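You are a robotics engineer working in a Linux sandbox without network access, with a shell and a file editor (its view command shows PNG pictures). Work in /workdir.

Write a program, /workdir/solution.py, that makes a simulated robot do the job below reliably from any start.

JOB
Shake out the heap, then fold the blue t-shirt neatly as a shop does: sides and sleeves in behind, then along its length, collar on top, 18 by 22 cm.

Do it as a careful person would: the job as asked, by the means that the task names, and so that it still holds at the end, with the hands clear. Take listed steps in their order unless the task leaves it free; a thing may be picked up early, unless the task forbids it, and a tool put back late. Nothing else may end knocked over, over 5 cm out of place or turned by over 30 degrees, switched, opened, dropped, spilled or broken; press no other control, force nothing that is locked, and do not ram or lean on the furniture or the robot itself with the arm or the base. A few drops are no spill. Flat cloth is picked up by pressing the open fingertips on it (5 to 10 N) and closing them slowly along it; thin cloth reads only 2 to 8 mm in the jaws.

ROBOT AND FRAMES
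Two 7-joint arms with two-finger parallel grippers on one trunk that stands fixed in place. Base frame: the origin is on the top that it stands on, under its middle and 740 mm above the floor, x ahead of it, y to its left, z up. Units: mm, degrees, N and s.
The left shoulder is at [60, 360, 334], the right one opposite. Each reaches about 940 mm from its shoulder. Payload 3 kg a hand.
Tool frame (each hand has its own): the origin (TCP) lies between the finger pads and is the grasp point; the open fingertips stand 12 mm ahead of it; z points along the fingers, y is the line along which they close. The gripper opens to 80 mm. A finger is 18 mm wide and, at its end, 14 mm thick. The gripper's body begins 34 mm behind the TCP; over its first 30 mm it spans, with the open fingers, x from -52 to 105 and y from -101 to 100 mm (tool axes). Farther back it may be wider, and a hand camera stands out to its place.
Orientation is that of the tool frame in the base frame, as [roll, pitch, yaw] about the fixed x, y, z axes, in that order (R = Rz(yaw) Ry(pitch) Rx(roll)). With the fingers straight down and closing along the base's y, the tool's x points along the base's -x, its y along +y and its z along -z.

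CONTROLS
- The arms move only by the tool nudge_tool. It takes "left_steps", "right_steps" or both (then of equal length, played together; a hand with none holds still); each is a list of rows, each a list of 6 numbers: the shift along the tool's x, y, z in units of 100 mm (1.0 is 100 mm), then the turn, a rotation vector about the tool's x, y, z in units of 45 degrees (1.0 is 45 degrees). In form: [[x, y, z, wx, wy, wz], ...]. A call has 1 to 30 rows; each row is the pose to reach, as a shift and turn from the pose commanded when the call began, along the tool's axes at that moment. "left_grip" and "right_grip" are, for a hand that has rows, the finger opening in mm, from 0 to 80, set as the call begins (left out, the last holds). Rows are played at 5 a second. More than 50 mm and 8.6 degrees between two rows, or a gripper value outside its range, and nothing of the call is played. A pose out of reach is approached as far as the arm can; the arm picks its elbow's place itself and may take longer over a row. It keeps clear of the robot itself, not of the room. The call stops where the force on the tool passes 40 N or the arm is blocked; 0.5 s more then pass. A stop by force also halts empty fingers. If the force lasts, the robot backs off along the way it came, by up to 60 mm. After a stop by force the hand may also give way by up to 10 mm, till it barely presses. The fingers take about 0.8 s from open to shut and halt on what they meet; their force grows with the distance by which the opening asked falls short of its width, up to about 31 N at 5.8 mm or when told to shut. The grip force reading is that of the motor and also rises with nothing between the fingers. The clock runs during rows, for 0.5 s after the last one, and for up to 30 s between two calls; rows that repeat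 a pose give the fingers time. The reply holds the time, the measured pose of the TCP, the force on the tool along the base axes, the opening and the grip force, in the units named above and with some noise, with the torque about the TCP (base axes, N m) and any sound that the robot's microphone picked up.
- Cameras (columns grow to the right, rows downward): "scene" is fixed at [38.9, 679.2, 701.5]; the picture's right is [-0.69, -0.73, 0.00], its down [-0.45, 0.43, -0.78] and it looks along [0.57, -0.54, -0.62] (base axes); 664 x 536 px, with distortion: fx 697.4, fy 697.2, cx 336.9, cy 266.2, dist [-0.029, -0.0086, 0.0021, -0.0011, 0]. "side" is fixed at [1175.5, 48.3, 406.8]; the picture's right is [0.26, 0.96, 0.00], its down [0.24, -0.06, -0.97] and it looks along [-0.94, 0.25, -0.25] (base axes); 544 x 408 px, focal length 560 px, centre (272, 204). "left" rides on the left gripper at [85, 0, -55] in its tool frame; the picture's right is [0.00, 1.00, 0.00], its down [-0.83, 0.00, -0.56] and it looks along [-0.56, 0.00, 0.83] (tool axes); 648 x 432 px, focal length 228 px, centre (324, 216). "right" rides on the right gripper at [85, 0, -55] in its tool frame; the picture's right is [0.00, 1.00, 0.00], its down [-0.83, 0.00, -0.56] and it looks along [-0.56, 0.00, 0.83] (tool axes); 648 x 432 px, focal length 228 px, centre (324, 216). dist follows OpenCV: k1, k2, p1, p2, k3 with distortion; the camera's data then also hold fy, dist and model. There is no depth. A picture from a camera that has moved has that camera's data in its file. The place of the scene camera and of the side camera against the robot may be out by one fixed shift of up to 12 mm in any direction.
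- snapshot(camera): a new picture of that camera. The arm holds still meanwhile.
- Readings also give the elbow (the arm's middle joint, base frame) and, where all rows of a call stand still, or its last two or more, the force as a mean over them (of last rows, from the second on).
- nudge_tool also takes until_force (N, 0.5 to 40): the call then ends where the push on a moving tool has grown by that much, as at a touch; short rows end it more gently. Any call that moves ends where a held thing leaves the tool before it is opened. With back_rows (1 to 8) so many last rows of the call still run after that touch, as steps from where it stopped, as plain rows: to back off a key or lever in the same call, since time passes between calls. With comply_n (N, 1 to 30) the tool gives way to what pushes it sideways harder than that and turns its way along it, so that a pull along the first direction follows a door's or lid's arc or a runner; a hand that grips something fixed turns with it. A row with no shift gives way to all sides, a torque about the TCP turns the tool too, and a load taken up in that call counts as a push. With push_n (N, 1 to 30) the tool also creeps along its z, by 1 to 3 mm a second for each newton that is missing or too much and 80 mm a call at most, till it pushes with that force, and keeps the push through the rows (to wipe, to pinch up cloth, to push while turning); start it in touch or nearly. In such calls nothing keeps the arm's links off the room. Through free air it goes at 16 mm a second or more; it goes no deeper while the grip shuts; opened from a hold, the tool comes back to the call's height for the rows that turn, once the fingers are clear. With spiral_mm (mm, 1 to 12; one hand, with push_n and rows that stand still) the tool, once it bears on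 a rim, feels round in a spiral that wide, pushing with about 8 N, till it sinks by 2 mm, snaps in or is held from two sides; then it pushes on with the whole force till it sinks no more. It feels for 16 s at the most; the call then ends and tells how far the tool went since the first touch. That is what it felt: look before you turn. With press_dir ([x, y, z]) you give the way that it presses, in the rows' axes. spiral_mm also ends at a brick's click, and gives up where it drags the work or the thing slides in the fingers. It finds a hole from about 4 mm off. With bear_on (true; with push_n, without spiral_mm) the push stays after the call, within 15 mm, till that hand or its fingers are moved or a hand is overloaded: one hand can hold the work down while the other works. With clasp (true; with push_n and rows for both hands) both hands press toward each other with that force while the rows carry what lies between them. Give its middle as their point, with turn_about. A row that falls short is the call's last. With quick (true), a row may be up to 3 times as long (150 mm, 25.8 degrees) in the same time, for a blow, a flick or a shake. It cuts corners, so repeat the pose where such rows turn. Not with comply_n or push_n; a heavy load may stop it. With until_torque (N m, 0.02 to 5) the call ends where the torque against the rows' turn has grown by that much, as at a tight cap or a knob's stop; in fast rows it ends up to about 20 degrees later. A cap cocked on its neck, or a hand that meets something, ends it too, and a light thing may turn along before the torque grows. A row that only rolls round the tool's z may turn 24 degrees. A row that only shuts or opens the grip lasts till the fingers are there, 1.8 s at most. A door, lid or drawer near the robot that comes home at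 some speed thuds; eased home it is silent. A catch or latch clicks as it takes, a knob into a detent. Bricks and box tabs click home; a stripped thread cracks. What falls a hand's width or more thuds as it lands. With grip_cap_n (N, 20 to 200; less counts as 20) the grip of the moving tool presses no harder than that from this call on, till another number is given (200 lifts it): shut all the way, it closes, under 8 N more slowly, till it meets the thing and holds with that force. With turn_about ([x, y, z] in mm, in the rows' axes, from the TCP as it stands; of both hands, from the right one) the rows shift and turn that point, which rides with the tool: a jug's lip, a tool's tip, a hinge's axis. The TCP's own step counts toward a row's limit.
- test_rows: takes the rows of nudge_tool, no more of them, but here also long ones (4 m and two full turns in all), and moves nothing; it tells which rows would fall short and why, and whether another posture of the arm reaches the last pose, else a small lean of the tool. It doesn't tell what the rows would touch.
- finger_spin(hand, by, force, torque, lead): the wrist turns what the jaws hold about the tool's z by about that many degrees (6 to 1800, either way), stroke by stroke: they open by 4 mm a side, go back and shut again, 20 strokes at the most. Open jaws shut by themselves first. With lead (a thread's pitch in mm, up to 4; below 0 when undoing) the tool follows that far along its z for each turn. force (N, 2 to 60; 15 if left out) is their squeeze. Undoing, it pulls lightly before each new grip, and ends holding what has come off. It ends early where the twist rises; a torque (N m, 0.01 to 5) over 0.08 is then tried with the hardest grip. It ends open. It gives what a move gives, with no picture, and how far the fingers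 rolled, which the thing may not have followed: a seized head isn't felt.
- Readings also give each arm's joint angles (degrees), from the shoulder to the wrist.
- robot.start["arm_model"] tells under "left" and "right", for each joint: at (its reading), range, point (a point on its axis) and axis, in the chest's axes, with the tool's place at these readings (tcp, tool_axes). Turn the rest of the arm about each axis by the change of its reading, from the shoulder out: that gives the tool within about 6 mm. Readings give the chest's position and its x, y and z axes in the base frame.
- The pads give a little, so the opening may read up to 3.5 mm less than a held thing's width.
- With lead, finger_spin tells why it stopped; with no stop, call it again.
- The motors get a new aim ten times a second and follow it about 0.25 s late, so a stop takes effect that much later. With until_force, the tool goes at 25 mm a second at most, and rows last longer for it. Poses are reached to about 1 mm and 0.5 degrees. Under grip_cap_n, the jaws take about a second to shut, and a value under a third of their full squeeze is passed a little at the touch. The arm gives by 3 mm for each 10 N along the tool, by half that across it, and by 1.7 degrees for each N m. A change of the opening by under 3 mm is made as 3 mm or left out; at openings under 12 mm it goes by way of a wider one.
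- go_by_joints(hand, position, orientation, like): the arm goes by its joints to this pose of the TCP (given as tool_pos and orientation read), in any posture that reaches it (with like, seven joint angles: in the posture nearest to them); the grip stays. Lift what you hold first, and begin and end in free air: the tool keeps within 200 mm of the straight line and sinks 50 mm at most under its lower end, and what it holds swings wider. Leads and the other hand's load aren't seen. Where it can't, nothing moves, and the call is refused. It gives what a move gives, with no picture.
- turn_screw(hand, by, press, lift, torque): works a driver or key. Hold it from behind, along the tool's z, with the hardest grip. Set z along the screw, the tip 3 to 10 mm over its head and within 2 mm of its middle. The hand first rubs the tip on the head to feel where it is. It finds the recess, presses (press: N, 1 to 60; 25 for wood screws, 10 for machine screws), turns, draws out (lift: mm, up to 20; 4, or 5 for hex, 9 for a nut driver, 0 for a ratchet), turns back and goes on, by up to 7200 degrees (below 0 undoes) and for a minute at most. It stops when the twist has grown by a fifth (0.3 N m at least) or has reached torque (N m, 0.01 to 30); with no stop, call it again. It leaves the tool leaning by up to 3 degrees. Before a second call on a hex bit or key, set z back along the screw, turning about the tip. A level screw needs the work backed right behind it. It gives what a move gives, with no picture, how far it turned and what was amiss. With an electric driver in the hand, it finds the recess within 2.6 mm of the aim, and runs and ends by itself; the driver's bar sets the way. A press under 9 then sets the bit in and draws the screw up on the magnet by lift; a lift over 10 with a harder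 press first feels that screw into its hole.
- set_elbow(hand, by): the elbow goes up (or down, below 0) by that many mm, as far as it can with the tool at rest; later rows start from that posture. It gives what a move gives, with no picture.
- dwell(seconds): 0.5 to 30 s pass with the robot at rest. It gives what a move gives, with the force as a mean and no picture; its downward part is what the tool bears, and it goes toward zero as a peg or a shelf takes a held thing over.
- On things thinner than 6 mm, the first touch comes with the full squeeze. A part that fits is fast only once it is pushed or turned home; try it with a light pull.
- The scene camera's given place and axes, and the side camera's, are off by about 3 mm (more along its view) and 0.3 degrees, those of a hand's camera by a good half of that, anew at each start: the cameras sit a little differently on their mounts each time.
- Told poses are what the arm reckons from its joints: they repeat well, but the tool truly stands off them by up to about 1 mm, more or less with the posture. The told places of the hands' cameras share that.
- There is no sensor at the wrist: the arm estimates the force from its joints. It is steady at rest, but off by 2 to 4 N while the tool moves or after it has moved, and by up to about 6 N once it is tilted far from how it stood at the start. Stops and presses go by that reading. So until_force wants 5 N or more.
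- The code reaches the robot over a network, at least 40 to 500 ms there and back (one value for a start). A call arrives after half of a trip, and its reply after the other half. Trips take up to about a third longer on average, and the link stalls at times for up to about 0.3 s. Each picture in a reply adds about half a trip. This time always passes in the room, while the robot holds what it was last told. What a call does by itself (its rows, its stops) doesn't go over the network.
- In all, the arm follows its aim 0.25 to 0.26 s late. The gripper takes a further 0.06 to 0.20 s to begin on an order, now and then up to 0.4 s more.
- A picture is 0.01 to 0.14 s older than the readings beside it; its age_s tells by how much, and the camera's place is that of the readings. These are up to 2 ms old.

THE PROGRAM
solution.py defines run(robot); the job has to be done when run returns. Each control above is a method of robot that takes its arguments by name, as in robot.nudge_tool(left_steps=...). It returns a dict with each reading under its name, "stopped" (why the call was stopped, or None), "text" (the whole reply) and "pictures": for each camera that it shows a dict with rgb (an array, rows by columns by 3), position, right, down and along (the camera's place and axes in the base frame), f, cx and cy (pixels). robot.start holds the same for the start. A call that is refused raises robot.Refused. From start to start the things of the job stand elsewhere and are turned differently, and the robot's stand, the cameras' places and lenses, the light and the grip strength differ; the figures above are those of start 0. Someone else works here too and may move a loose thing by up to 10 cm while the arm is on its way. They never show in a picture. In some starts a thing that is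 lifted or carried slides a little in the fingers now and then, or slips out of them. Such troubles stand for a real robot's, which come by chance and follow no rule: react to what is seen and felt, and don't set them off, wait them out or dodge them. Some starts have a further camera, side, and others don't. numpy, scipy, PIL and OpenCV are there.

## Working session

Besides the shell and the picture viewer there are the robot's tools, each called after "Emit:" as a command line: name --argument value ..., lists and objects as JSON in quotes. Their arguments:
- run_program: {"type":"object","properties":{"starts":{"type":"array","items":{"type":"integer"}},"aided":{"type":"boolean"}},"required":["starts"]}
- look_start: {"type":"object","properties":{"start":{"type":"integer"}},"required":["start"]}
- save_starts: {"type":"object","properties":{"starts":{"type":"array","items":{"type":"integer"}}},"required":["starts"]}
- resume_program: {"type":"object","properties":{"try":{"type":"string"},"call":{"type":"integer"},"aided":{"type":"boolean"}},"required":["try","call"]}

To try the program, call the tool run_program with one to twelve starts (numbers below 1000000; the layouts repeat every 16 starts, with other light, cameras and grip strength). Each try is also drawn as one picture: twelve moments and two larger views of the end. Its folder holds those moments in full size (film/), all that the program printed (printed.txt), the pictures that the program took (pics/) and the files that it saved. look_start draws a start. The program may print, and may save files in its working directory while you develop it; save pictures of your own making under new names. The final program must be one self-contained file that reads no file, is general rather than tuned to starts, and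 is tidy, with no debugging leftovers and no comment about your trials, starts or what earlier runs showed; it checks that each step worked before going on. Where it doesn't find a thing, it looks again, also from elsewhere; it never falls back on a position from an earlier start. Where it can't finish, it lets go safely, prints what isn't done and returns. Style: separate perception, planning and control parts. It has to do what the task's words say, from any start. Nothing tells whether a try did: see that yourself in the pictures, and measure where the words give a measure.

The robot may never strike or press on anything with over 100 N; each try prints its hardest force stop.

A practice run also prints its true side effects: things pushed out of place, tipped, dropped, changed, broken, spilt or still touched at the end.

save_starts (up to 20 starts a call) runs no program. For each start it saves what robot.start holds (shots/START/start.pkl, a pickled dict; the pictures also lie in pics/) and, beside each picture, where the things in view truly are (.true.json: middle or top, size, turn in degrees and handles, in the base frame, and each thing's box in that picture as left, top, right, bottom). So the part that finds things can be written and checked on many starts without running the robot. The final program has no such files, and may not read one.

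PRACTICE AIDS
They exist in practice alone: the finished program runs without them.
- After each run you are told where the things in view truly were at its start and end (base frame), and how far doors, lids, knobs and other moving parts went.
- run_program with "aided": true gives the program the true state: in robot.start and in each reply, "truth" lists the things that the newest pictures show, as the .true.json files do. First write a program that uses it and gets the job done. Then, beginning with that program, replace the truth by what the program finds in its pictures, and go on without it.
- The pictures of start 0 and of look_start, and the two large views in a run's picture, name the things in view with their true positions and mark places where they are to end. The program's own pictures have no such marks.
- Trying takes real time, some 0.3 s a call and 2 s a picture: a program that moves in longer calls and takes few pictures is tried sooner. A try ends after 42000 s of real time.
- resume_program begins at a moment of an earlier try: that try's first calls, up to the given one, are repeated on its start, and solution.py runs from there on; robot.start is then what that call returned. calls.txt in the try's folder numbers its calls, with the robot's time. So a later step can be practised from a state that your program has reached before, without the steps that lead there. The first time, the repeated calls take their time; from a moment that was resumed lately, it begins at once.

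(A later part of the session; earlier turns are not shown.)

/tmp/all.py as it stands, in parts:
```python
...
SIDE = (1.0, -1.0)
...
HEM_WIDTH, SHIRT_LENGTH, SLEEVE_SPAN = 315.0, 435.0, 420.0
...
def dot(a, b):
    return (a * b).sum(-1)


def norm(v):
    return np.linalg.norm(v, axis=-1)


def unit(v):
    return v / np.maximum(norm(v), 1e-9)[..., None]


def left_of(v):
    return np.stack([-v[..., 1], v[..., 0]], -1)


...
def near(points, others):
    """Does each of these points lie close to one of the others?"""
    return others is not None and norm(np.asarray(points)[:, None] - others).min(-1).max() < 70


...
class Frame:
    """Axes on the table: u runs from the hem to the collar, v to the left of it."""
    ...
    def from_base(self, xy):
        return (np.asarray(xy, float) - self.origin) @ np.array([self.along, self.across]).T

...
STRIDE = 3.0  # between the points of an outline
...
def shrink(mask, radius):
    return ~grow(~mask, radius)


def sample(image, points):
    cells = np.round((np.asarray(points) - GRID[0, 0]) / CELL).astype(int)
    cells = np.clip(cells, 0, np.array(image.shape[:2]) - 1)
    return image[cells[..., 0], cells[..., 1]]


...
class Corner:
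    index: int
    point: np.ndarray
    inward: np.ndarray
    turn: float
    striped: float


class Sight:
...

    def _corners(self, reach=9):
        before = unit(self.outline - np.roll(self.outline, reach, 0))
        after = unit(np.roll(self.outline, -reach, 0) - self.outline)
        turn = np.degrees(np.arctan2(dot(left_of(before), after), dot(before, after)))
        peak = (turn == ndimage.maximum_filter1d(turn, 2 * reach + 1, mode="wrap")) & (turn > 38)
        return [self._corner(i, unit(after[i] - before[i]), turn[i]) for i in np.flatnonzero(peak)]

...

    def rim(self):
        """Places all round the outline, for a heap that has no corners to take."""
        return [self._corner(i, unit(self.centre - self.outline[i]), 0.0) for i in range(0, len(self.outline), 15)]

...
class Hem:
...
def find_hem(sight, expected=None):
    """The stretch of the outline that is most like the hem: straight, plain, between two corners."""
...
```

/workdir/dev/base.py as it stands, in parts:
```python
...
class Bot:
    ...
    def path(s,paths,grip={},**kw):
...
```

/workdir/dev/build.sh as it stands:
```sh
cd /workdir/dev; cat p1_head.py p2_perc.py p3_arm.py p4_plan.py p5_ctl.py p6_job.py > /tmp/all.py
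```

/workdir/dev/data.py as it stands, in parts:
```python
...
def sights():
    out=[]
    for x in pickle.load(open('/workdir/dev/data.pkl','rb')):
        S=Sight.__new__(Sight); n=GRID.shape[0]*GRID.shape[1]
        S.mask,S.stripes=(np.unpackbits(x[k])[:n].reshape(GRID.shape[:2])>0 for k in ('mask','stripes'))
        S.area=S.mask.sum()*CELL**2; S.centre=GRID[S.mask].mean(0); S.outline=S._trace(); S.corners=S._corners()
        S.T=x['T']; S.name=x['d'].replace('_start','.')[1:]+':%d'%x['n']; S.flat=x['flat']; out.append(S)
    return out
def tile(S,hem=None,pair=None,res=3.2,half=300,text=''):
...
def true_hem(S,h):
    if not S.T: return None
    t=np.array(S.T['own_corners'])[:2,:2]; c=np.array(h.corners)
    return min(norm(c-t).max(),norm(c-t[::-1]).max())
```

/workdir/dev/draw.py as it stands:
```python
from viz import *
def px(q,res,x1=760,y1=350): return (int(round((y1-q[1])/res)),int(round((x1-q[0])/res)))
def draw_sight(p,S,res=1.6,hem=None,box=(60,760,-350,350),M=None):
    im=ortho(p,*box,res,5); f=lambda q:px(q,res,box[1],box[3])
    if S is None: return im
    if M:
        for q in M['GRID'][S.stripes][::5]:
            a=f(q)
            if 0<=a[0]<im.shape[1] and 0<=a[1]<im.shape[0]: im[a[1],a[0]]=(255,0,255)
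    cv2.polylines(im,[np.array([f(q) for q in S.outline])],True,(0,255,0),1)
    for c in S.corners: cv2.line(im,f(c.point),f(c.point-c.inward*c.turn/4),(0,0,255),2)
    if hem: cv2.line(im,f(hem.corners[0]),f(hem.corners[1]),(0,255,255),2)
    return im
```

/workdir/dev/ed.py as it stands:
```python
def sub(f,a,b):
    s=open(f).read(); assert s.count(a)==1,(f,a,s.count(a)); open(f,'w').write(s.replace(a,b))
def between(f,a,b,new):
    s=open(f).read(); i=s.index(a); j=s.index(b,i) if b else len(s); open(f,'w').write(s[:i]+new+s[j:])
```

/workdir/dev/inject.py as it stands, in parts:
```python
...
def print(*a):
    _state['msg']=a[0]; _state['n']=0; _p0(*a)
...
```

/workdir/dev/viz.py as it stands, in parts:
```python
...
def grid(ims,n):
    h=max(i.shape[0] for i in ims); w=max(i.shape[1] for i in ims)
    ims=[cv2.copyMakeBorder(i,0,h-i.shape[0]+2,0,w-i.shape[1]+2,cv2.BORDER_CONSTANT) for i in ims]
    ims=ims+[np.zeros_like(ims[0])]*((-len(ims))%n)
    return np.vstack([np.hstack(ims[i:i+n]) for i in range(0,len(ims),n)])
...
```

```bash
cd /workdir/dev; cat p5_ctl.py p6_job.py
```

```text
# ---------------------------------------------------------------- control

RAISE = np.array([0.0, 0.0, 1.0, 0.0, 0.0, 0.0])
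PINCH_OPENING, RELEASE_OPENING, LOOSE_OPENING, STROKE_OPENING = 40, 32, 16, 70
PRESS = 8.0  # newtons on the open fingertips
TAUT = 5.5  # newtons of pull in stretched cloth
ROWS_PER_CALL = 22  # these turn a hand by less than half a turn


class Setback(Exception):
    """A step went wrong; the hands let go and the next look tells how to go on."""


def width_of(stance):
    return norm(stance[0, :2] - stance[1, :2])


def with_width(path, width):
    """The same stances with the hands this far apart."""
    path = np.array(path)
    middle = path[..., :2].mean(-2, keepdims=True)
    path[..., :2] = middle + unit(path[..., :2] - middle) * width / 2
    return path


def turn_vectors(matrices):
    """Rotation vectors for a series of turns from rest; they run on past half a turn."""
    quats = np.vstack([[0, 0, 0, 1], Rotation.from_matrix(matrices).as_quat()])
    quats = quats[1:] * np.where(dot(quats[1:], quats[:-1]) < 0, -1, 1).cumprod()[:, None]
    return unit(quats[:, :3]) * np.degrees(2 * np.arctan2(norm(quats[:, :3]), quats[:, 3]))[:, None]


class Arms:
    def __init__(self, robot):
        self.robot = robot
        self.readings = robot.start
        self.misses = 0  # pinches in a row that caught nothing

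    def stance(self):
        poses = []
        for hand in BOTH:
            point = np.array(self.readings[NAME[hand] + "_tool_pos"], float)
            axes = Rotation.from_euler("xyz", self.readings[NAME[hand] + "_orientation"], degrees=True).as_matrix()
            roll, pitch, yaw = Rotation.from_matrix(axes @ FINGERS_DOWN).as_euler("xyz", degrees=True)
            poses.append([*point, unwound(hand, point, yaw), -pitch, roll])
        return np.array(poses)

    def opening(self, hand):
        return self.readings[NAME[hand] + "_finger_gap"]

    def hold(self, hands):
        """Is there cloth between the shut fingers of all these hands?"""
        return all(1.0 < self.opening(hand) < LOOSE_OPENING - 2 for hand in hands)

    def picture(self, hand):
        return self.robot.snapshot(camera=NAME[hand])["pictures"][NAME[hand]]

    def steps(self, rows, hands):
        """Stances as the robot takes them: shifts and turns along the tools' present axes."""
        now, rows, steps = self.stance(), np.array(rows), {}
        for hand in hands:
            axes = tool_axes(now[hand])
            shifts = (rows[:, hand, :3] - now[hand, :3]) @ axes / 100
            turns = turn_vectors(axes.T @ tool_axes(rows[:, hand])) / 45
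            steps[NAME[hand] + "_steps"] = np.hstack([shifts, turns]).tolist()
        return steps

    def first_short(self, path):
        """Ask the robot which of these stances the arms would first fall short of, if any; nothing moves."""
        legs = [divide(leg, 1000.0, 80.0) for leg in zip([self.stance(), *path], path)]
        rows = np.concatenate(legs)[:30]
        strides = np.diff([self.stance(), *rows], axis=0)
        allowed = (norm(strides[..., :3]).max(1).cumsum() < 3900) & (norm(strides[..., 3:]).max(1).cumsum() < 700)
        short = re.findall(r"fall short: row (\d+)", self.robot.test_rows(**self.steps(rows[allowed], BOTH))["text"])
        return np.searchsorted(np.cumsum([len(leg) for leg in legs]), min(map(int, short))) if short else None

    def rehearse(self, plans, tries=20):
        """The first of these plans that the arms can get to, follow and come away from; or None."""
        for plan in islice(plans, tries):
            core = [plan.path[1] - 14 * RAISE, *plan.path[2:]]
            ways, backs = routes(self.stance(), plan.path[0])[:4], routes(plan.path[-1], PARKED)[:4]
            while ways and backs:
                short = self.first_short([*ways[0], *core, *backs[0]])
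                if short is None:
                    return plan
                if 0 <= short - len(ways[0]) < len(core):
                    break
                (ways if short < len(ways[0]) else backs).pop(0)
        return None

    def nudge(self, rows, hands, opening=None, **options):
        """Play stances in one call; returns why it was stopped, or None."""
        if opening is not None:
            options.update({NAME[hand] + "_grip": opening for hand in hands})
        self.readings = self.robot.nudge_tool(**self.steps(rows, hands), **options)
        return self.readings["stopped"]

    def move(self, path, hands=BOTH, step=44.0, opening=None):
        """Go through these stances. A row that falls short ends its call; a few such rows are passed over."""
        rows, misses = list(path), 0
        while rows:
            rows = list(divide([self.stance(), *rows], step))
            part = np.array(rows[:ROWS_PER_CALL])
            stopped = self.nudge(part, hands, opening)
            if stopped and "blocked" not in stopped:
                raise Setback(stopped)
            off = (part - self.stance())[:, list(hands)]
            errors = np.maximum(norm(off[..., :3]), np.abs(wrap(off[..., 3:])).max(-1)).max(1)
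            reached = len(part) - 1
            if errors[-1] >= 12:
                reached, misses = errors.argmin(), misses + 1
                if misses > 5 or errors[reached] > 30:
                    raise Setback("an arm fell short of its aim")
                self.raise_elbows()
            rows = rows[reached + 1:]

    def raise_elbows(self):
        """The elbows wander as the arms work; the plans count on them being up."""
        for hand in BOTH:
            sag = posture(hand, self.stance()[hand])[0][1, 2] - self.readings[NAME[hand] + "_elbow"][2]
            if sag > 10:
                with suppress(self.robot.Refused):
                    self.readings = self.robot.set_elbow(hand=NAME[hand], by=float(sag))

    def park_by_joints(self):
        for hand in (0, 1, 0):
            try:
                self.readings = self.robot.go_by_joints(
                    hand=NAME[hand], position=PARKED[hand, :3].tolist(), orientation=[180.0, 0.0, 180.0],
                    like=list(self.robot.start[NAME[hand] + "_joint angles"]))
            except self.robot.Refused:
                continue

    def travel(self, goal, opening=None):
        """Take the empty hands to a stance; arms that find no way there are parked first."""
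        for _ in range(3):
            way = next((way for way in routes(self.stance(), goal) if self.first_short(way) is None), None)
            if way is not None:
                with suppress(Setback):
                    return self.move(way, opening=opening)
            self.park_by_joints()
        raise Setback("the arms find no way")

    def pictures_from(self, stance):
        self.travel(stance)
        self.raise_elbows()
        return [self.picture(hand) for hand in BOTH]

    def pinch(self, stance, inward):
        """Press the open fingertips on the cloth and close them; a hand that misses tries farther in."""
        aim, hands = stance.copy(), list(inward)
        for depth in np.arange(0, 28, 7) + 10 * (self.misses % 2):
            for hand in hands:
                aim[hand, :2] = stance[hand, :2] + depth * inward[hand]
            self.move([aim + height * RAISE for height in (30, 15, 0)], hands, opening=PINCH_OPENING)
            self.nudge([self.stance()] * 4, hands, push_n=PRESS)
            self.nudge([self.stance()], hands, opening=0, push_n=PRESS)
            self.nudge([self.stance() + 4 * RAISE] * 2, hands, opening=0)
            hands = [hand for hand in hands if not self.hold([hand])]
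            if not hands:
                self.misses = 0
                return
        self.misses += 1
        raise Setback("the fingers caught no cloth")

    def carry(self, path, hands, step=44.0):
        """Move with the cloth; if one hand loses it, the other still takes it to the path's end."""
        try:
            self.move(path, hands, step)
        except Setback:
            if self.hold(hands):
                raise
            nearest = norm((path - self.stance())[:, hands, :3]).sum(1).argmin()
            self.move(path[min(nearest + 1, len(path) - 1):], hands, step)

    def stretch(self, goal):
        """Draw the hands apart to this stance, or till the cloth between them is nearly taut."""
        if width_of(goal) < width_of(self.stance()) + 10:
            self.carry(goal[None], BOTH)
        elif self.nudge(divide([self.stance(), goal], 20.0), BOTH, until_force=TAUT):
            self.carry(with_width([self.stance()], width_of(self.stance()) - 25), BOTH)

    def shake(self):
        stance = self.stance()
        self.nudge([stance - depth * RAISE for depth in (105, 0, 105, 0, 70, 70, 70, 70)], BOTH, quick=True)

    def release(self, hands, opening=RELEASE_OPENING):
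        """Open the fingers; tells whether they held the cloth till then."""
        held = self.hold(hands)
        self.nudge([self.stance()], hands, opening=opening)
        return held

    def withdraw(self, path, hands):
        """Come away from the cloth as a path's last two stances do, from where the hands really are."""
        away = path[-2:].copy()
        away[..., :2] += self.stance()[:, :2] - path[-3, :, :2]
        try:
            self.move(away, hands)
        except Setback:
            self.let_go()

    def let_go(self):
        """From any state: set down what is held, open the fingers and rise clear of the table."""
        shut = [hand for hand in BOTH if self.opening(hand) < RELEASE_OPENING - 5]
        if shut:
            self.shift_to_height(np.minimum(self.stance()[:, 2], 60))
            self.release(shut)
        self.shift_to_height(np.maximum(self.stance()[:, 2], HOVER))

    def shift_to_height(self, heights):
        """Straight up or down if the arms can, else with a step toward the middle or away from the shoulders."""
        stance = self.stance()
        if np.abs(stance[:, 2] - heights).max() < 10:
            return
        shifts = [0.0, 100 * unit(MIDDLE - stance[:, :2].mean(0)), 70 * unit((stance[:, :3] - SHOULDERS)[:, :2])]
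        goals = [np.column_stack([stance[:, :2] + shift, heights, stance[:, 3:]]) for shift in shifts]
        with suppress(Setback):
            self.move([next((goal for goal in goals if self.first_short([goal]) is None), goals[0])])


# ---------------------------------------------------------------- the job

SEARCH_SPOTS = np.array([[400, 0], [400, 290], [400, -290], [280, 0], [500, 0]], float)
ROUNDS, OPENING_STEPS = 4, 22


class Unfinished(Exception):
    """The job cannot be taken any further."""


class Job:
    def __init__(self, arms):
        self.arms = arms
        self.spot = MIDDLE  # where the shirt is expected
        self.doubted = None  # the last sight that a close view did not bear out
        self.drags = 0  # corners drawn since the shirt was last shaken
        self.flat_places = self.half_open_places = None
        self.place = self.last_held = None  # where the shirt was last laid, and where it was let go

    def do(self):
        self.survey()
        faults = []
        for _ in range(ROUNDS):
            try:
                shape = self.open_out()
                shape = self.fold_sides(shape)
                faults = self.fold_length(shape)
            except Setback as setback:
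                faults = [str(setback)]
                self.arms.let_go()
            if not faults:
                return
            print("Not right yet:", ", ".join(faults))
        raise Unfinished(", ".join(faults))

    def survey(self):
        for x in (430, 370, 490):
            pictures = self.arms.pictures_from(survey_stance(x))
            table, sight = find_table(pictures), find_shirt(pictures)
            if sight:
                self.spot = sight.centre
            if table:
                self.flat_places = find_places(table, FLAT_SHIRT, fold_merit)
                self.half_open_places = find_places(table, HALF_OPEN_SHIRT)
            if self.flat_places and self.half_open_places:
                return
        raise Unfinished("no room to spread the shirt was found on the table")

    def look(self, height=CLOTH_HEIGHT):
        """Find the shirt and see it from straight above."""
        spots = [self.spot, *SEARCH_SPOTS]
        for _ in range(8):
            stance = look_stance(spots.pop(0))
            sight = find_shirt(self.arms.pictures_from(stance), height)
            if sight:
                self.spot = sight.centre
                if norm(look_stance(sight.centre) - stance).max() < 65:
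                    return sight
                spots.insert(0, sight.centre)
            if not spots:
                break
        raise Unfinished("the shirt was not found")

    def check_unmoved(self, plan, sight):
        """From just over the pinches; skipped if two looks in a row found the shirt in the same place."""
        doubted, self.doubted = self.doubted, None
        if doubted and same_place(doubted, sight):
            return
        if not all(still_there(self.arms.picture(hand), sight, plan.path[1, hand, :2]) for hand in plan.inward):
            self.doubted = sight
            raise Setback("the shirt may have been moved")

    def handle(self, plan, sight, work):
        """Pinch as planned, do the work, which ends with the release, and rise. Tells whether it went well."""
        hands = list(plan.inward)
        try:
            self.arms.travel(plan.path[0], PINCH_OPENING)
            self.check_unmoved(plan, sight)
            self.arms.pinch(plan.path[1], plan.inward)
            if not work(plan.path[2:-2], hands):
                raise Setback("the cloth slipped out of the fingers")
            self.arms.withdraw(plan.path, hands)
            return True
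        except Setback as setback:
            print("Setback:", setback)
            self.arms.let_go()
            return False

    def carry_over(self, plan, sight):
        def work(path, hands):
            self.arms.carry(path, hands, step=25.0)
            return self.arms.release(hands)

        return self.handle(plan, sight, work)

    def carry_over_and_wipe(self, plan, sight):
        """The end that was pinched stands up in a curl; the opening fingers push it over, flat."""
        def work(path, hands):
            self.arms.carry(path[:-1], hands, step=25.0)
            held = self.arms.release(hands, LOOSE_OPENING)
            with suppress(Setback):
                self.arms.move(path[-1:], hands, step=12.0, opening=RELEASE_OPENING)
            return held

        return self.handle(plan, sight, work)

    def shake_and_lay(self, plan, sight):
        def work(path, hands):
            self.arms.carry(path[:RISE], hands)
            if self.arms.hold(hands):
                self.arms.stretch(path[RISE])
                self.arms.shake()
            self.place, self.spot = plan.place, plan.place.centre
            self.arms.carry(with_width(path[RISE + 1:], width_of(self.arms.stance())), hands)
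            self.last_held = self.arms.stance()[:, :2]
            return self.arms.release(hands)

        return self.handle(plan, sight, work)

    def can_fold_at(self, place):
        if place.usable is None:
            place.usable = all(self.arms.rehearse(plans, 5) for plans in fold_plans(place.frame, 3))
        return place.usable

    def choose_hem_lay(self, hem):
        """Lay the shirt where the arms can make all three folds, or else wherever it fits."""
        plans = plan_hem_lay(hem.frame, hem.corners, self.flat_places)
        if any(self.can_fold_at(place) for place in self.flat_places):
            plans = (plan for plan in plans if self.can_fold_at(plan.place))
        plan = self.arms.rehearse(plans)
        if not plan and self.place:
            self.place.merit -= 60
        return plan

    def loosen(self, sight, hem):
        """Shake the shirt out by two corners (its sleeves, if the hem is known), or get it ready for that."""
        corners = [corner for corner in sight.corners if not (hem and near([corner.point], hem.corners))]
        given_up = self.arms.misses // 2
        for pair in corner_pairs(corners, None if hem else self.last_held)[given_up:given_up + 6]:
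            plan = self.arms.rehearse(plan_spread(sight, pair, self.half_open_places))
            if plan:
                print("Shaking the shirt out by two corners")
                self.drags *= not self.shake_and_lay(plan, sight)
                return
            plan = self.arms.rehearse(plan_drag(pair)) if self.drags < 2 else None
            if plan:
                print("Drawing a corner within reach of both hands")
                self.drags += self.carry_over(plan, sight)
                return
        plan = self.arms.rehearse(plan_drag(sight.rim()))
        if not plan:
            raise Unfinished("the shirt is out of reach")
        print("Drawing the heap apart")
        self.carry_over(plan, sight)

    def open_out(self):
        """Shake the shirt out, by two corners and by the hem in turn, until it lies flat on its front."""
        laid, by_hem = False, None
        for _ in range(OPENING_STEPS):
            sight = self.look()
            hem = find_hem(sight, self.last_held if laid else None)
            if hem and laid:
                shape = Shape(sight, hem.frame.along)
                faults = flat_faults(shape)
                if not faults:
                    return shape
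                print("Not flat yet:", ", ".join(faults))
            by_hem = self.choose_hem_lay(hem) if hem and not hem.face_up and not by_hem else None
            if by_hem:
                print("Shaking the shirt out by its hem")
                laid = self.shake_and_lay(by_hem, sight)
            else:
                laid = False
                self.loosen(sight, hem)
        raise Unfinished("the shirt could not be laid flat")

    def choose_fold(self, plans):
        """A fold that the arms can make; a place that allows none is not used again."""
        plan = self.arms.rehearse(plans, 70)
        if not plan:
            self.place.usable = False
            raise Setback("the fold is out of reach")
        return plan

    def fold_side(self, shape, side, rows):
        """Fold a side and its sleeve in till nothing stands out; these rows of the other side give the axes."""
        guide = Guide(-side, rows, shape.edges(-side, rows))
        for _ in range(4):
            if not side_tracks(shape, side):
                break
            print("Folding a side in")
            self.carry_over_and_wipe(self.choose_fold(plan_side(side_tracks(shape, side))), shape.sight)
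            shape = Shape(self.look(), shape.frame.along, guide)
            if abs(shape.length - SHIRT_LENGTH) > 35 or np.percentile(np.abs(shape.beyond(guide)), 80) > 15:
                raise Setback("the shirt is out of shape")
        if side_tracks(shape, side):
            raise Setback("a side does not stay folded")
        return shape

    def fold_sides(self, shape):
        """The second fold runs parallel to the first; a sleeve that it pushes out is tucked in again."""
        shape = self.fold_side(shape, 1, BODY_ROWS)
        shape = Shape(shape.sight, shape.frame.along, Guide(1, FOLD_ROWS, FOLDED_WIDTH / 2))
        shape = self.fold_side(shape, -1, FOLD_ROWS)
        return self.fold_side(shape, 1, FOLD_ROWS)

    def smooth_collar(self, shape):
        plan = self.arms.rehearse(plan_stroke(shape.frame))
        if not plan:
            return
        print("Smoothing the collar")
        hands = list(plan.inward)
        try:
            self.arms.travel(plan.path[0], STROKE_OPENING)
            self.arms.move(plan.path[1:2], hands)
            self.arms.move(plan.path[2:-2], hands, step=12.0)
            self.arms.withdraw(plan.path, hands)
        except Setback:
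            self.arms.let_go()

    def fold_length(self, shape):
        """Fold the collar end over the hem; returns what is wrong with the package."""
        shape = Shape(shape.sight, shape.frame.along)
        for _ in range(3):
            print("Folding the collar end over")
            plan = self.choose_fold(plan_length(shape))
            self.spot = shape.frame.to_base([FOLDED_LENGTH / 2, 0])
            self.carry_over_and_wipe(plan, shape.sight)
            shape = Shape(self.look(PACKAGE_HEIGHT), shape.frame.along)
            if shape.length < SHIRT_LENGTH - 35:
                self.smooth_collar(shape)
                shape = Shape(self.look(PACKAGE_HEIGHT), shape.frame.along)
                break
        print("The shirt measures %.0f by %.0f mm" % package_size(shape))
        return package_faults(shape)


def run(robot):
    arms = Arms(robot)
    try:
        Job(arms).do()
        print("The shirt is folded")
    except (Unfinished, Setback, robot.Refused) as reason:
        print("The shirt is not folded as asked:", reason)
    finally:
        arms.let_go()
```

```bash
cd /workdir/dev; cat data.py; cat /tmp/v.py; cat shim.py; cat fake2.py; cat looks.py; cat packs.py
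```

```text
import pickle
from draw import *
exec(open('/tmp/all.py').read())
def sights():
    out=[]
    for x in pickle.load(open('/workdir/dev/data.pkl','rb')):
        S=Sight.__new__(Sight); n=GRID.shape[0]*GRID.shape[1]
        S.mask,S.stripes=(np.unpackbits(x[k])[:n].reshape(GRID.shape[:2])>0 for k in ('mask','stripes'))
        S.area=S.mask.sum()*CELL**2; S.centre=GRID[S.mask].mean(0); S.outline=S._trace(); S.corners=S._corners()
        S.T=x['T']; S.name=x['d'].replace('_start','.')[1:]+':%d'%x['n']; S.flat=x['flat']; out.append(S)
    return out
def tile(S,hem=None,pair=None,res=3.2,half=300,text=''):
    c=S.centre; N=int(2*half/res); X,Y=np.meshgrid(c[0]+half-res*np.arange(N),c[1]+half-res*np.arange(N),indexing='ij'); q=np.stack([X,Y],-1)
    im=np.full((N,N,3),235,np.uint8); im[sample(S.mask,q)]=(190,130,90); im[sample(S.stripes,q)]=(225,195,175)
    f=lambda p:(int((c[1]+half-p[1])/res),int((c[0]+half-p[0])/res))
    if S.T:
        for i,p in enumerate(S.T['own_corners']): cv2.circle(im,f(p),3,(0,160,0) if i<2 else (200,0,200),-1)
        cv2.circle(im,f(S.T['neck']),3,(0,0,0),1)
    for k in S.corners: cv2.line(im,f(k.point),f(k.point-k.inward*k.turn/4),(200,0,200) if getattr(k,'sleeve',0)>0.5 else (0,0,255),2)
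    if hem: cv2.line(im,f(hem.corners[0]),f(hem.corners[1]),(0,200,255),2)
    if pair: cv2.line(im,f(pair[0].point),f(pair[1].point),(0,0,0),1)
    cv2.putText(im,S.name+' '+text,(2,10),cv2.FONT_HERSHEY_SIMPLEX,0.36,(0,0,0),1); im[-1]=im[:,-1]=120
    return im
def true_hem(S,h):
    if not S.T: return None
    t=np.array(S.T['own_corners'])[:2,:2]; c=np.array(h.corners)
    return min(norm(c-t).max(),norm(c-t[::-1]).max())
import sys; sys.path.insert(0,'/workdir/dev')
from data import *
A=[S for S in sights() if not S.flat and S.area>45000]
odd=[]
for S in A:
    h=find_hem(S); e=true_hem(S,h) if h else None
    good=h and (e is not None and e<45) and h.doubt<2
    if not good: odd.append(tile(S,h,text='' if not h else '%.1f'%h.doubt))
print(len(A),len(odd))
k=int(sys.argv[1]); cv2.imwrite('/workdir/v/a.png',grid(odd[k*64:k*64+64],8))


import time as _time, os as _os, re as _re, pickle as _pk
_run = run
def _log(*a):
    with open('log.txt','a') as f: _print(*a,file=f)
_print = print
def print(*a):
    _print(*a); _log('##',*a)
class _Spy:
    def __init__(s,robot): s.r=robot; s.start=robot.start; s.Refused=robot.Refused; s.n=0; s.rec=[]; s.tests=[]; s.T={}
    def __getattr__(s,name):
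        def call(**k):
            try: r=getattr(s.r,name)(**k)
            except s.Refused as e:
                _log('REFUSED',name,e); raise
            s.n+=1; s.rec.append((name,k,{a:v for a,v in r.items() if a!='pictures'}))
            if name=='test_rows':
                m=_re.search(r'^(\w)\w+ hand.*?\(row (\d+): ([^;(]*)',r['text'])
                s.tests.append('ok' if not m else m.group(1)+m.group(2)+':'+m.group(3).replace('the arm would meet the ','').replace(' at its end ','').replace(' ','_')[:14]); return r
            if s.tests: _log('   tests',*s.tests); s.tests=[]
            I=lambda v: '' if v is None else str(np.round(v).astype(int).tolist()).replace(' ','')
            T=s.T=(r.get('truth') or [s.T])[0]
            if name=='snapshot': return r
            opt={a:(len(v) if a.endswith('steps') else v) for a,v in k.items()}
            opt=' '.join(f"{a.replace('left_','l').replace('right_','r').replace('steps','')}={v}" for a,v in opt.items())
            a=Arms(s); a.readings=r; S=a.stance()
            st=[f"{h[0].upper()}{I(S[i])} F{I(r[h+'_ft_force'])} g{r[h+'_finger_gap']}" for i,h in enumerate(NAME)]
            extra=' '.join(f'{a}: {v}' for a,v in r.items() if 'short' in a)
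            _log(s.n,f"t{r.get('clock')} w{round(_time.time()%100000)}",opt,*st,'STOP '+r['stopped'] if r.get('stopped') else '',extra,'|',I(T.get('own_corners')),I(T.get('neck')),T.get('lies_open'),T.get('top_z'))
            return r
        return call
START=int((_re.findall(r'start(\d+)',_os.getcwd()) or [0])[-1])
ROUNDS, OPENING_STEPS = 1, 6
def run(robot):
    spy=_Spy(robot)
    try: _run(spy)
    finally:
        _log('END',spy.T); _pk.dump(spy.rec,open('rec.pkl','wb'))
"""kinematic stand-in with synthetic pictures"""
import sys,pickle,json,time,glob
import numpy as np,cv2
from scipy.spatial.transform import Rotation as Ro
sys.path.insert(0,'/tmp'); import all as A
from viz import load,grid,label
rng=np.random.default_rng(0)
NOISE=[cv2.GaussianBlur(rng.normal(size=(1500,1500)).astype('f4'),(0,0),s) for s in (2,3)]; NOISE=[n/n.std() for n in NOISE]
G=A.GRID
def poly(frame,pts):
    m=np.zeros(G.shape[:2],np.uint8); q=(frame.to_base(pts)-G[0,0])/2
    cv2.fillPoly(m,[np.round(q[:,::-1]).astype(np.int32)],1); return m>0
def sym(p): return [(u,v) for u,v in p]+[(u,-v) for u,v in p[::-1]]
class Fake:
    class Refused(Exception): pass
    def __init__(s,n,flip=False):
        s.start=pickle.load(open(f'/workdir/shots/{n}/start.pkl','rb')); s.st={k:v for k,v in s.start.items() if k!='pictures'}
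        tabs=pickle.load(open('/workdir/dev/tabs.pkl','rb')); o,a,l,h=tabs.get(n,tabs[5]); h=h.copy()
        if n==8: l=np.array([-1400,-1400]);h=np.array([530,1400]);a=np.array([1.,0])
        s.table=A.Table(A.Frame(o,a),l-10,h+10)
        T=json.load(open(f'/workdir/shots/{n}/pics/000_scene.true.json'))['things'][0]
        s.tips=np.array(T['own_corners'][2:],float)[:,:2]; s.heap(); s.stage=0; s.flip=flip; s.held={}; s.min=99; s.ims=[]
    def heap(s):
        d=s.tips[0]-s.tips[1]; L=np.linalg.norm(d)/2+12; fr=A.Frame(s.tips.mean(0),A.unit(d))
        s.top=poly(fr,sym([(-L,0),(-L+45,45),(-40,80),(40,80),(L-45,45),(L,0)]))*1; s.top[poly(fr,sym([(-55,55),(55,55)]))]=2; s.bot=s.top.copy()
    def nudge_tool(s,**a):
        path={}
        for i,h in enumerate(A.NAME):
            R=Ro.from_euler('xyz',s.st[h+'_orientation'],degrees=True); p=np.array(s.st[h+'_tool_pos'])
            if h+'_steps' in a:
                r=np.array(a[h+'_steps'],float); assert len(r)<=30
                if 0:
                    w=np.linalg.norm(np.array(s.w0[0])-s.w0[1]); r=r[:max(1,int((430-w)/2/np.linalg.norm(r[0,:3]*100)))]
                f=3 if a.get('quick') else 1; n=len(r)
                d=np.diff(np.vstack([np.zeros(6),r]),axis=0); assert np.linalg.norm(d[:,:3],axis=1).max()<=0.5*f, d
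                Q=Ro.from_rotvec(np.vstack([np.zeros(3),r[:,3:]*45]),degrees=True); assert np.degrees((Q[:-1].inv()*Q[1:]).magnitude()).max()<=8.6*f
                P=p+R.apply(r[:,:3]*100); RR=R*Q[1:]
                s.st[h+'_tool_pos']=P[-1].round(1).tolist(); s.st[h+'_orientation']=RR[-1].as_euler('xyz',degrees=True).tolist()
            else: P=p[None]; RR=Ro.concatenate([R])
            e=Ro.from_matrix(RR.as_matrix()@A.FINGERS_DOWN).as_euler('xyz',degrees=True)
            path[i]=np.column_stack([P,A.unwound(i,P,e[:,2]),-e[:,1],e[:,0]])
        sl=A.stance_slack(path[0],path[1])
        if sl.min()<0: k=sl.argmin(); print('     low slack',round(sl.min()),path[0][min(k,len(path[0])-1)].round(),path[1][min(k,len(path[1])-1)].round())
        s.w0=[s.st[h+'_tool_pos'] for h in A.NAME]
        rel={}
        for h in A.NAME:
            g=a.get(h+'_grip'); p=np.array(s.st[h+'_tool_pos'][:2])
            if g==0: s.st[h+'_finger_gap']=3.0*bool(A.sample(s.top,p)); s.held[h]=p
            elif g: 
                s.st[h+'_finger_gap']=g
                if h in s.held: rel[h]=(s.held.pop(h),p)
        if a.get('quick'): s.hang=np.mean(s.w0,0)[:2]
        if rel: s.released(rel)
        s.st['clock']+=0.2*n+0.7; s.st['stopped']=None
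        return dict(s.st,pictures={})
    def set_elbow(s,**a): return dict(s.st)
    def test_rows(s,**a):
        assert all(len(v)<=30 for v in a.values()); s.tests=getattr(s,'tests',0)+1
        return dict(text='every row is in reach',stopped=None)
    def released(s,rel):
        a=np.array([v[0] for v in rel.values()]); b=np.array([v[1] for v in rel.values()])
        if s.stage==0 and len(rel)==1:
            k=A.norm(s.tips-a[0]).argmin(); s.tips[k]+=b[0]-a[0]; s.heap()
        elif s.stage==0:
            u=A.unit(s.hang-b.mean(0)); fr=A.Frame(b.mean(0)+u*255,-u)
            s.top=poly(fr,sym([(0,153),(225,158),(245,200),(258,215),(270,150)]))*1
            if s.flip: s.top[poly(fr,sym([(35,153),(265,153)]))]=2
            s.fr=fr; s.stage=1
        elif s.stage==1:
            u=A.unit(s.hang-b.mean(0)); fr=A.Frame(b.mean(0)-u*15,u)
            same=np.sign(s.fr.from_base(a[0])[1])==np.sign(fr.from_base(b[0])[1]); assert same!=s.flip
            s.top=poly(fr,sym([(0,153),(260,160),(265,195),(340,205),(395,165),(435,50),(420,25)]))*1
            s.bot=s.top.copy(); s.bot[poly(fr,sym([(35,153),(385,153)]))]=2; s.stage=2
        else:
            d=A.unit((b-a).mean(0)); m=(a+b).mean(0)/2; k=(G-m)@d; M=G-2*k[...,None]*d
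            t,bo=A.sample(s.top,M),A.sample(s.bot,M); keep=k>0
            s.top,s.bot=np.where(keep,np.where(bo>0,bo,s.top),0),np.where(keep,np.where(s.bot>0,s.bot,t),0)
    def snapshot(s,camera):
        R=Ro.from_euler('xyz',s.st[camera+'_orientation'],degrees=True); pos=s.st[camera+'_tool_pos']+R.apply([85,0,-55])
        p=dict(position=pos,right=R.apply([0,1,0]),down=R.apply([-.829,0,-.559]),along=R.apply([-.559,0,.829]),f=228,cx=324,cy=216)
        c,r=np.meshgrid(np.arange(648),np.arange(432)); ray=p['along']+((c-324)/228)[...,None]*p['right']+((r-216)/228)[...,None]*p['down']
        hit=lambda z:(pos+ray*((z-pos[2])/np.minimum(ray[...,2],-.01))[...,None])[...,:2]
        tex=lambda k,q,sc:NOISE[k][(q[...,0]/sc).astype(int)%1500,(q[...,1]/sc).astype(int)%1500][...,None]
        q=hit(0); im=np.where((s.table.margin(q)>0)[...,None],np.array([170,135,90])*(1+.03*tex(0,q,2)),np.array([170,150,120])*(1+.15*tex(1,hit(-740),6)))
        q=hit(5); k=A.sample(s.top,q)*(q[...,0]>5); im[k>0]=(60,85,150); im[(k==2)&((q[...,0]+q[...,1]*.3)%20<9)]=(220,220,220)
        p['rgb']=np.clip(cv2.GaussianBlur(im,(0,0),.7)+rng.normal(size=im.shape)*1.5,0,255).astype(np.uint8)
        return dict(stopped=None,pictures={camera:p})
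if __name__=='__main__':
    for x in sys.argv[1:]:
        print('=====',x); f=Fake(int(x.rstrip('f')),x.endswith('f')); t=time.time(); A.run(f); print('  clock',round(f.st['clock']),'cpu',round(time.time()-t))
"""python looks.py RUN starts res ncols [maxn] : ortho views of the look pictures"""
import sys
from draw import *
exec(open('/tmp/all.py').read())
def looks(d):
    out=[]
    for f in sorted(glob.glob(f'{d}/pics/*_left.png')):
        n=int(os.path.basename(f)[:3]); g=f'{d}/pics/{n+1:03d}_right.png'
        if n and os.path.exists(g):
            p=loadpic(f)
            if 560<p['position'][2]<640: out.append((n,[p,loadpic(g)]))
    return out
if __name__=='__main__':
    run=sys.argv[1]; res=float(sys.argv[3]); nc=int(sys.argv[4]); sl=eval('np.s_['+(sys.argv[5] if len(sys.argv)>5 else ':')+']'); half=float(sys.argv[6]) if len(sys.argv)>6 else 290
    ims=[]
    for s in sys.argv[2].split(','):
        for n,P in looks(f'../runs/{run}_start{s}')[sl]:
            S=find_shirt(P); c=S.centre if S else MIDDLE
            ims.append(label(draw_sight(P[0],S,res,find_hem(S) if S else None,(c[0]-half,c[0]+half,c[1]-half,c[1]+half)),f'{s}:{n}'))
    cv2.imwrite('../v/a.png',grid(ims,nc))
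"""python packs.py dir... : final package in its own axes, with the truth's size"""
import sys
from looks import *
def package(d,k=-1):
    L=looks(d); P=L[k][1]; S=find_shirt(P,15)
    (cx,cy),(w,h),a=cv2.minAreaRect(S.outline.astype('f4'))
    best=None
    for i in range(4):
        sh=Shape(S,direction(a+90.0*i))
        k=sh.striped(np.arange(sh.length-70,sh.length-15,3),np.arange(-55,56,3))-sh.striped(np.arange(10,60,3),np.arange(-55,56,3))
        if best is None or k>best[0]: best=(k,sh)
    return P,best[1]
def truth(d):
    try:
        T=eval(open(d+'/log.txt').read().split('END ')[-1]); c=np.array(T['corners'])[:,:2]
        return '%dx%d z%d'%(*sorted([norm(c[0]-c[1]),norm(c[1]-c[2])]),T['top_z'])
    except Exception: return ''
if __name__=='__main__':
    ims=[]; res=0.8
    for a in sys.argv[1:]:
        if a=='-s': continue
        d='../runs/'+a; P,sh=package(d)
        U,V=np.meshgrid(np.arange(-35,265,res),np.arange(-150,150,res),indexing='ij')
        q=sh.frame.to_base(np.stack([U,V],-1)); u,v=project(P[0],np.dstack([q,np.full(U.shape,22.)]))
        im=cv2.remap(P[0]['rgb'],u.astype('f4'),v.astype('f4'),cv2.INTER_CUBIC)[:,:,::-1].copy()
        if '-s' in sys.argv:
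            m=sample(sh.sight.stripes,q); im[m]=im[m]*0.7+np.array([0,0,70])
            cv2.polylines(im,[np.round(np.stack([(sh.points[:,1]+150)/res,(sh.points[:,0]+35)/res],-1)).astype(np.int32)],True,(0,255,0),1)
        ims.append(label(im,a+' %dx%d '%package_size(sh)+truth(d))); print(a,package_faults(sh),truth(d))
    cv2.imwrite('../v/a.png',grid(ims,4))
```

```bash
cd /workdir/dev; sh build.sh; cat > /tmp/w.py <<'E'
import sys; sys.path.insert(0,'/workdir/dev')
from data import *
A={S.name:S for S in sights()}
names=sys.argv[1:]
ims=[]
for n in A:
    if any(n==k or (k.endswith(':') and n.startswith(k)) for k in names):
        S=A[n]; h=find_hem(S); 
        ims.append(tile(S,h,None,res=2.6,text='' if not h else '%.1f'%h.doubt))
cv2.imwrite('/workdir/v/a.png',grid(ims,7))
E
python /tmp/w.py 16.141: 16.129:34 16.135:33 16.129:677 16.129:699 15.115:326 15.118:407 14.99:69 16.134:63
```

```text
(no output)
```

View /workdir/v/a.png

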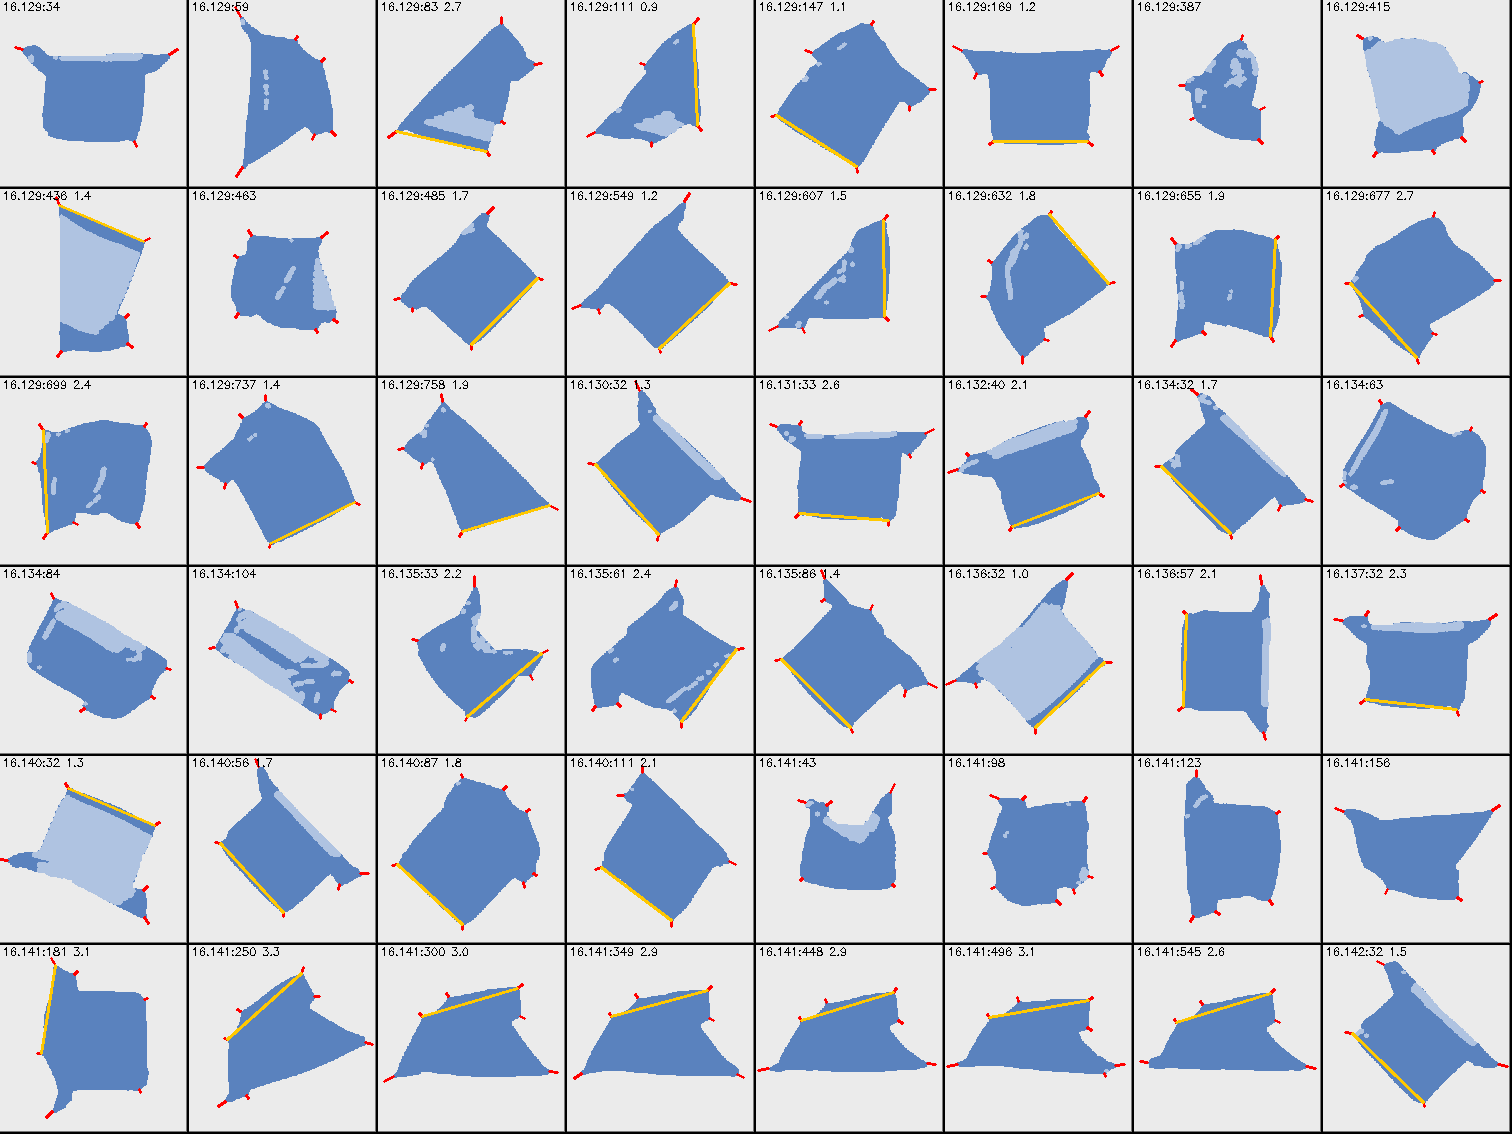

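```bash
cd /workdir/dev; mkdir -p old16; cp p[1-6]_*.py old16/; cp /tmp/all.py old16/all16.py; cat > /tmp/e.py <<'E'
from ed import *
f='p2_perc.py'
sub(f,'''    turn: float
    striped: float
''','''    turn: float
    striped: float
    sleeve: float  # from 0 to 1: how much the outline near it is notched, as at an armpit
''')
between(f,'    def _corners(self, reach=9):','    def rim(self):','''    def _turns(self, reach):
        """At each point, by how much the outline turns between so many points before and after; and the way in."""
        before = unit(self.outline - np.roll(self.outline, reach, 0))
        after = unit(np.roll(self.outline, -reach, 0) - self.outline)
        return np.degrees(np.arctan2(dot(left_of(before), after), dot(before, after))), unit(after - before)

    def _corners(self):
        """The sharp corners, and rounded ones where no sharp one is near."""
        def around(values, reach):
            return ndimage.maximum_filter1d(values, 2 * reach + 1, mode="wrap")

        (sharp, sharp_inward), (wide, wide_inward) = self._turns(9), self._turns(16)
        peak = (sharp == around(sharp, 9)) & (sharp > 38)
        rounded = (wide == around(wide, 16)) & (wide > 45) & ~around(peak, 16)
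        inward = np.where(peak[:, None], sharp_inward, wide_inward)
        turn, sleeve = np.maximum(sharp, wide), np.clip((around(-wide, 45) - 20) / 25, 0, 1)
        return [self._corner(i, inward[i], turn[i], sleeve[i]) for i in np.flatnonzero(peak | rounded)]

    def _corner(self, index, inward, turn=0.0, sleeve=0.0):
        point = self.outline[index]
        striped = self.striped(point + np.outer(np.arange(8, 26, 2), inward))
        return Corner(index, point, inward, turn, striped, sleeve)

''')
sub(f,"unit(self.centre - self.outline[i]), 0.0) for","unit(self.centre - self.outline[i])) for")
E
PYTHONPATH=. python /tmp/e.py; sh build.sh; cat > /tmp/h.py <<'E'
import sys; sys.path.insert(0,'/workdir/dev')
from data import *
A=[S for S in sights() if S.area>45000]
rows=[]
for S in A:
    count=len(S.outline)
    for first in S.corners:
        for second in S.corners:
            width = norm(second.point - first.point)
            steps = (second.index - first.index) % count
            if not 0.74 * HEM_WIDTH < width < 1.15 * HEM_WIDTH or steps * STRIDE > 1.3 * width: continue
            edge = S.outline[(first.index + np.arange(steps)) % count]
            frame = Frame((first.point + second.point) / 2, left_of(unit(second.point - first.point)))
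            middle = edge[steps // 6:-steps // 6]
            body = middle + frame.along * np.arange(50, 95, 4)[:, None, None]
            P=frame.from_base(S.outline)
            def edge_at(u,side):
                away=np.abs(P[:,0]-u); return (side*P[away<=away.min()+STRIDE,1]).max()
            us=np.array([40,70,100,130,160]); L=np.array([edge_at(u,1) for u in us]); R=np.array([edge_at(u,-1) for u in us])
            e=true_hem(S,Hem(frame,(first.point,second.point),False,0))
            uu=frame.from_base(edge)[:,0]
            rows.append(dict(n=S.name,e=e,w=width,ptp=np.ptp(uu),bow=uu[len(uu)//2],t=(first.turn,second.turn),sl=(first.sleeve,second.sleeve),st=S.striped(middle+11*frame.along),body=sample(S.mask,body).mean(),W=L+R,M=(L-R)/2,len=P[:,0].max(),flat=S.flat,
                             pin=[bool(sample(shrink(S.mask,4),c.point+13*(frame.along-s*frame.across))) for c,s in zip((first,second),SIDE)]))
pickle.dump(rows,open('/tmp/rows.pkl','wb'))
T=[r for r in rows if r['e'] is not None and r['e']<50]; F=[r for r in rows if r['e'] is not None and r['e']>=50]
print(len(T),len(F),len(rows))
def q(name,f):
    print('%-10s'%name,'T',np.round(np.percentile([f(r) for r in T],[0,3,10,50,90,97,100]),2),' F',np.round(np.percentile([f(r) for r in F],[0,3,10,50,90,97,100]),2))
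q('w',lambda r:r['w']);q('ptp',lambda r:r['ptp']);q('bow',lambda r:r['bow']);q('tmin',lambda r:min(r['t']));q('tmax',lambda r:max(r['t']));q('slsum',lambda r:sum(r['sl']));q('slmax',lambda r:max(r['sl']))
q('st',lambda r:r['st']);q('body',lambda r:r['body']);q('Wdev',lambda r:np.abs(r['W']-315).mean());q('Wmaxdev',lambda r:np.abs(r['W']-315).max());q('Wptp',lambda r:np.ptp(r['W']));q('M',lambda r:np.abs(r['M']).max());q('len',lambda r:r['len']);q('pin',lambda r:sum(r['pin']))
E
python /tmp/h.py
```

```text
119 472 965
w          T [258.21 270.4  281.89 296.52 306.1  310.16 316.9 ]  F [233.15 237.88 246.84 288.29 334.58 357.09 361.8 ]
ptp        T [ 3.41  4.25  5.45 10.25 18.9  27.71 65.11]  F [  4.46  21.35  26.61  46.74  75.09  84.4  117.02]
bow        T [-41.09 -18.14 -16.95  -6.22   2.1    4.88  22.53]  F [-95.84 -73.   -64.09  11.12  42.16  47.44  88.02]
tmin       T [54.03 56.97 63.69 75.27 82.53 88.42 96.17]  F [ 38.14  41.39  44.83  58.64  82.5   88.62 103.62]
tmax       T [ 62.53  66.5   74.76  83.71  99.28 113.14 145.32]  F [ 43.71  49.9   54.    81.21 125.44 131.26 138.74]
slsum      T [0.   0.   0.   0.   0.62 1.   1.16]  F [0.   0.13 0.55 1.   1.32 1.86 2.  ]
slmax      T [0.   0.   0.   0.   0.62 1.   1.  ]  F [0.   0.12 0.47 1.   1.   1.   1.  ]
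st         T [0.   0.   0.   0.   0.   0.36 0.66]  F [0.   0.   0.   0.   0.37 0.86 1.  ]
body       T [0.63 0.99 1.   1.   1.   1.   1.  ]  F [0.72 0.96 1.   1.   1.   1.   1.  ]
Wdev       T [ 1.14  1.53  2.38  4.57 49.26 73.26 99.72]  F [  3.62   9.31  14.02  48.11  90.23  95.79 139.44]
Wmaxdev    T [  2.15   3.08   4.4    8.83  70.49 126.15 194.63]  F [  5.08  15.7   22.16  76.69 117.64 129.68 200.15]
Wptp       T [  1.34   2.34   4.47  10.18  41.63  94.22 178.77]  F [  1.38   5.56   8.83  49.82 111.69 130.18 225.46]
M          T [  1.15   1.68   2.07   6.12  42.99  57.28 182.47]  F [  1.58   8.68  14.49  45.54  64.57  99.73 142.29]
len        T [216.53 269.44 276.56 338.69 431.31 433.89 434.72]  F [188.78 258.7  307.1  404.89 451.98 459.58 471.06]
pin        T [1. 2. 2. 2. 2. 2. 2.]  F [1. 1. 1. 2. 2. 2. 2.]
```

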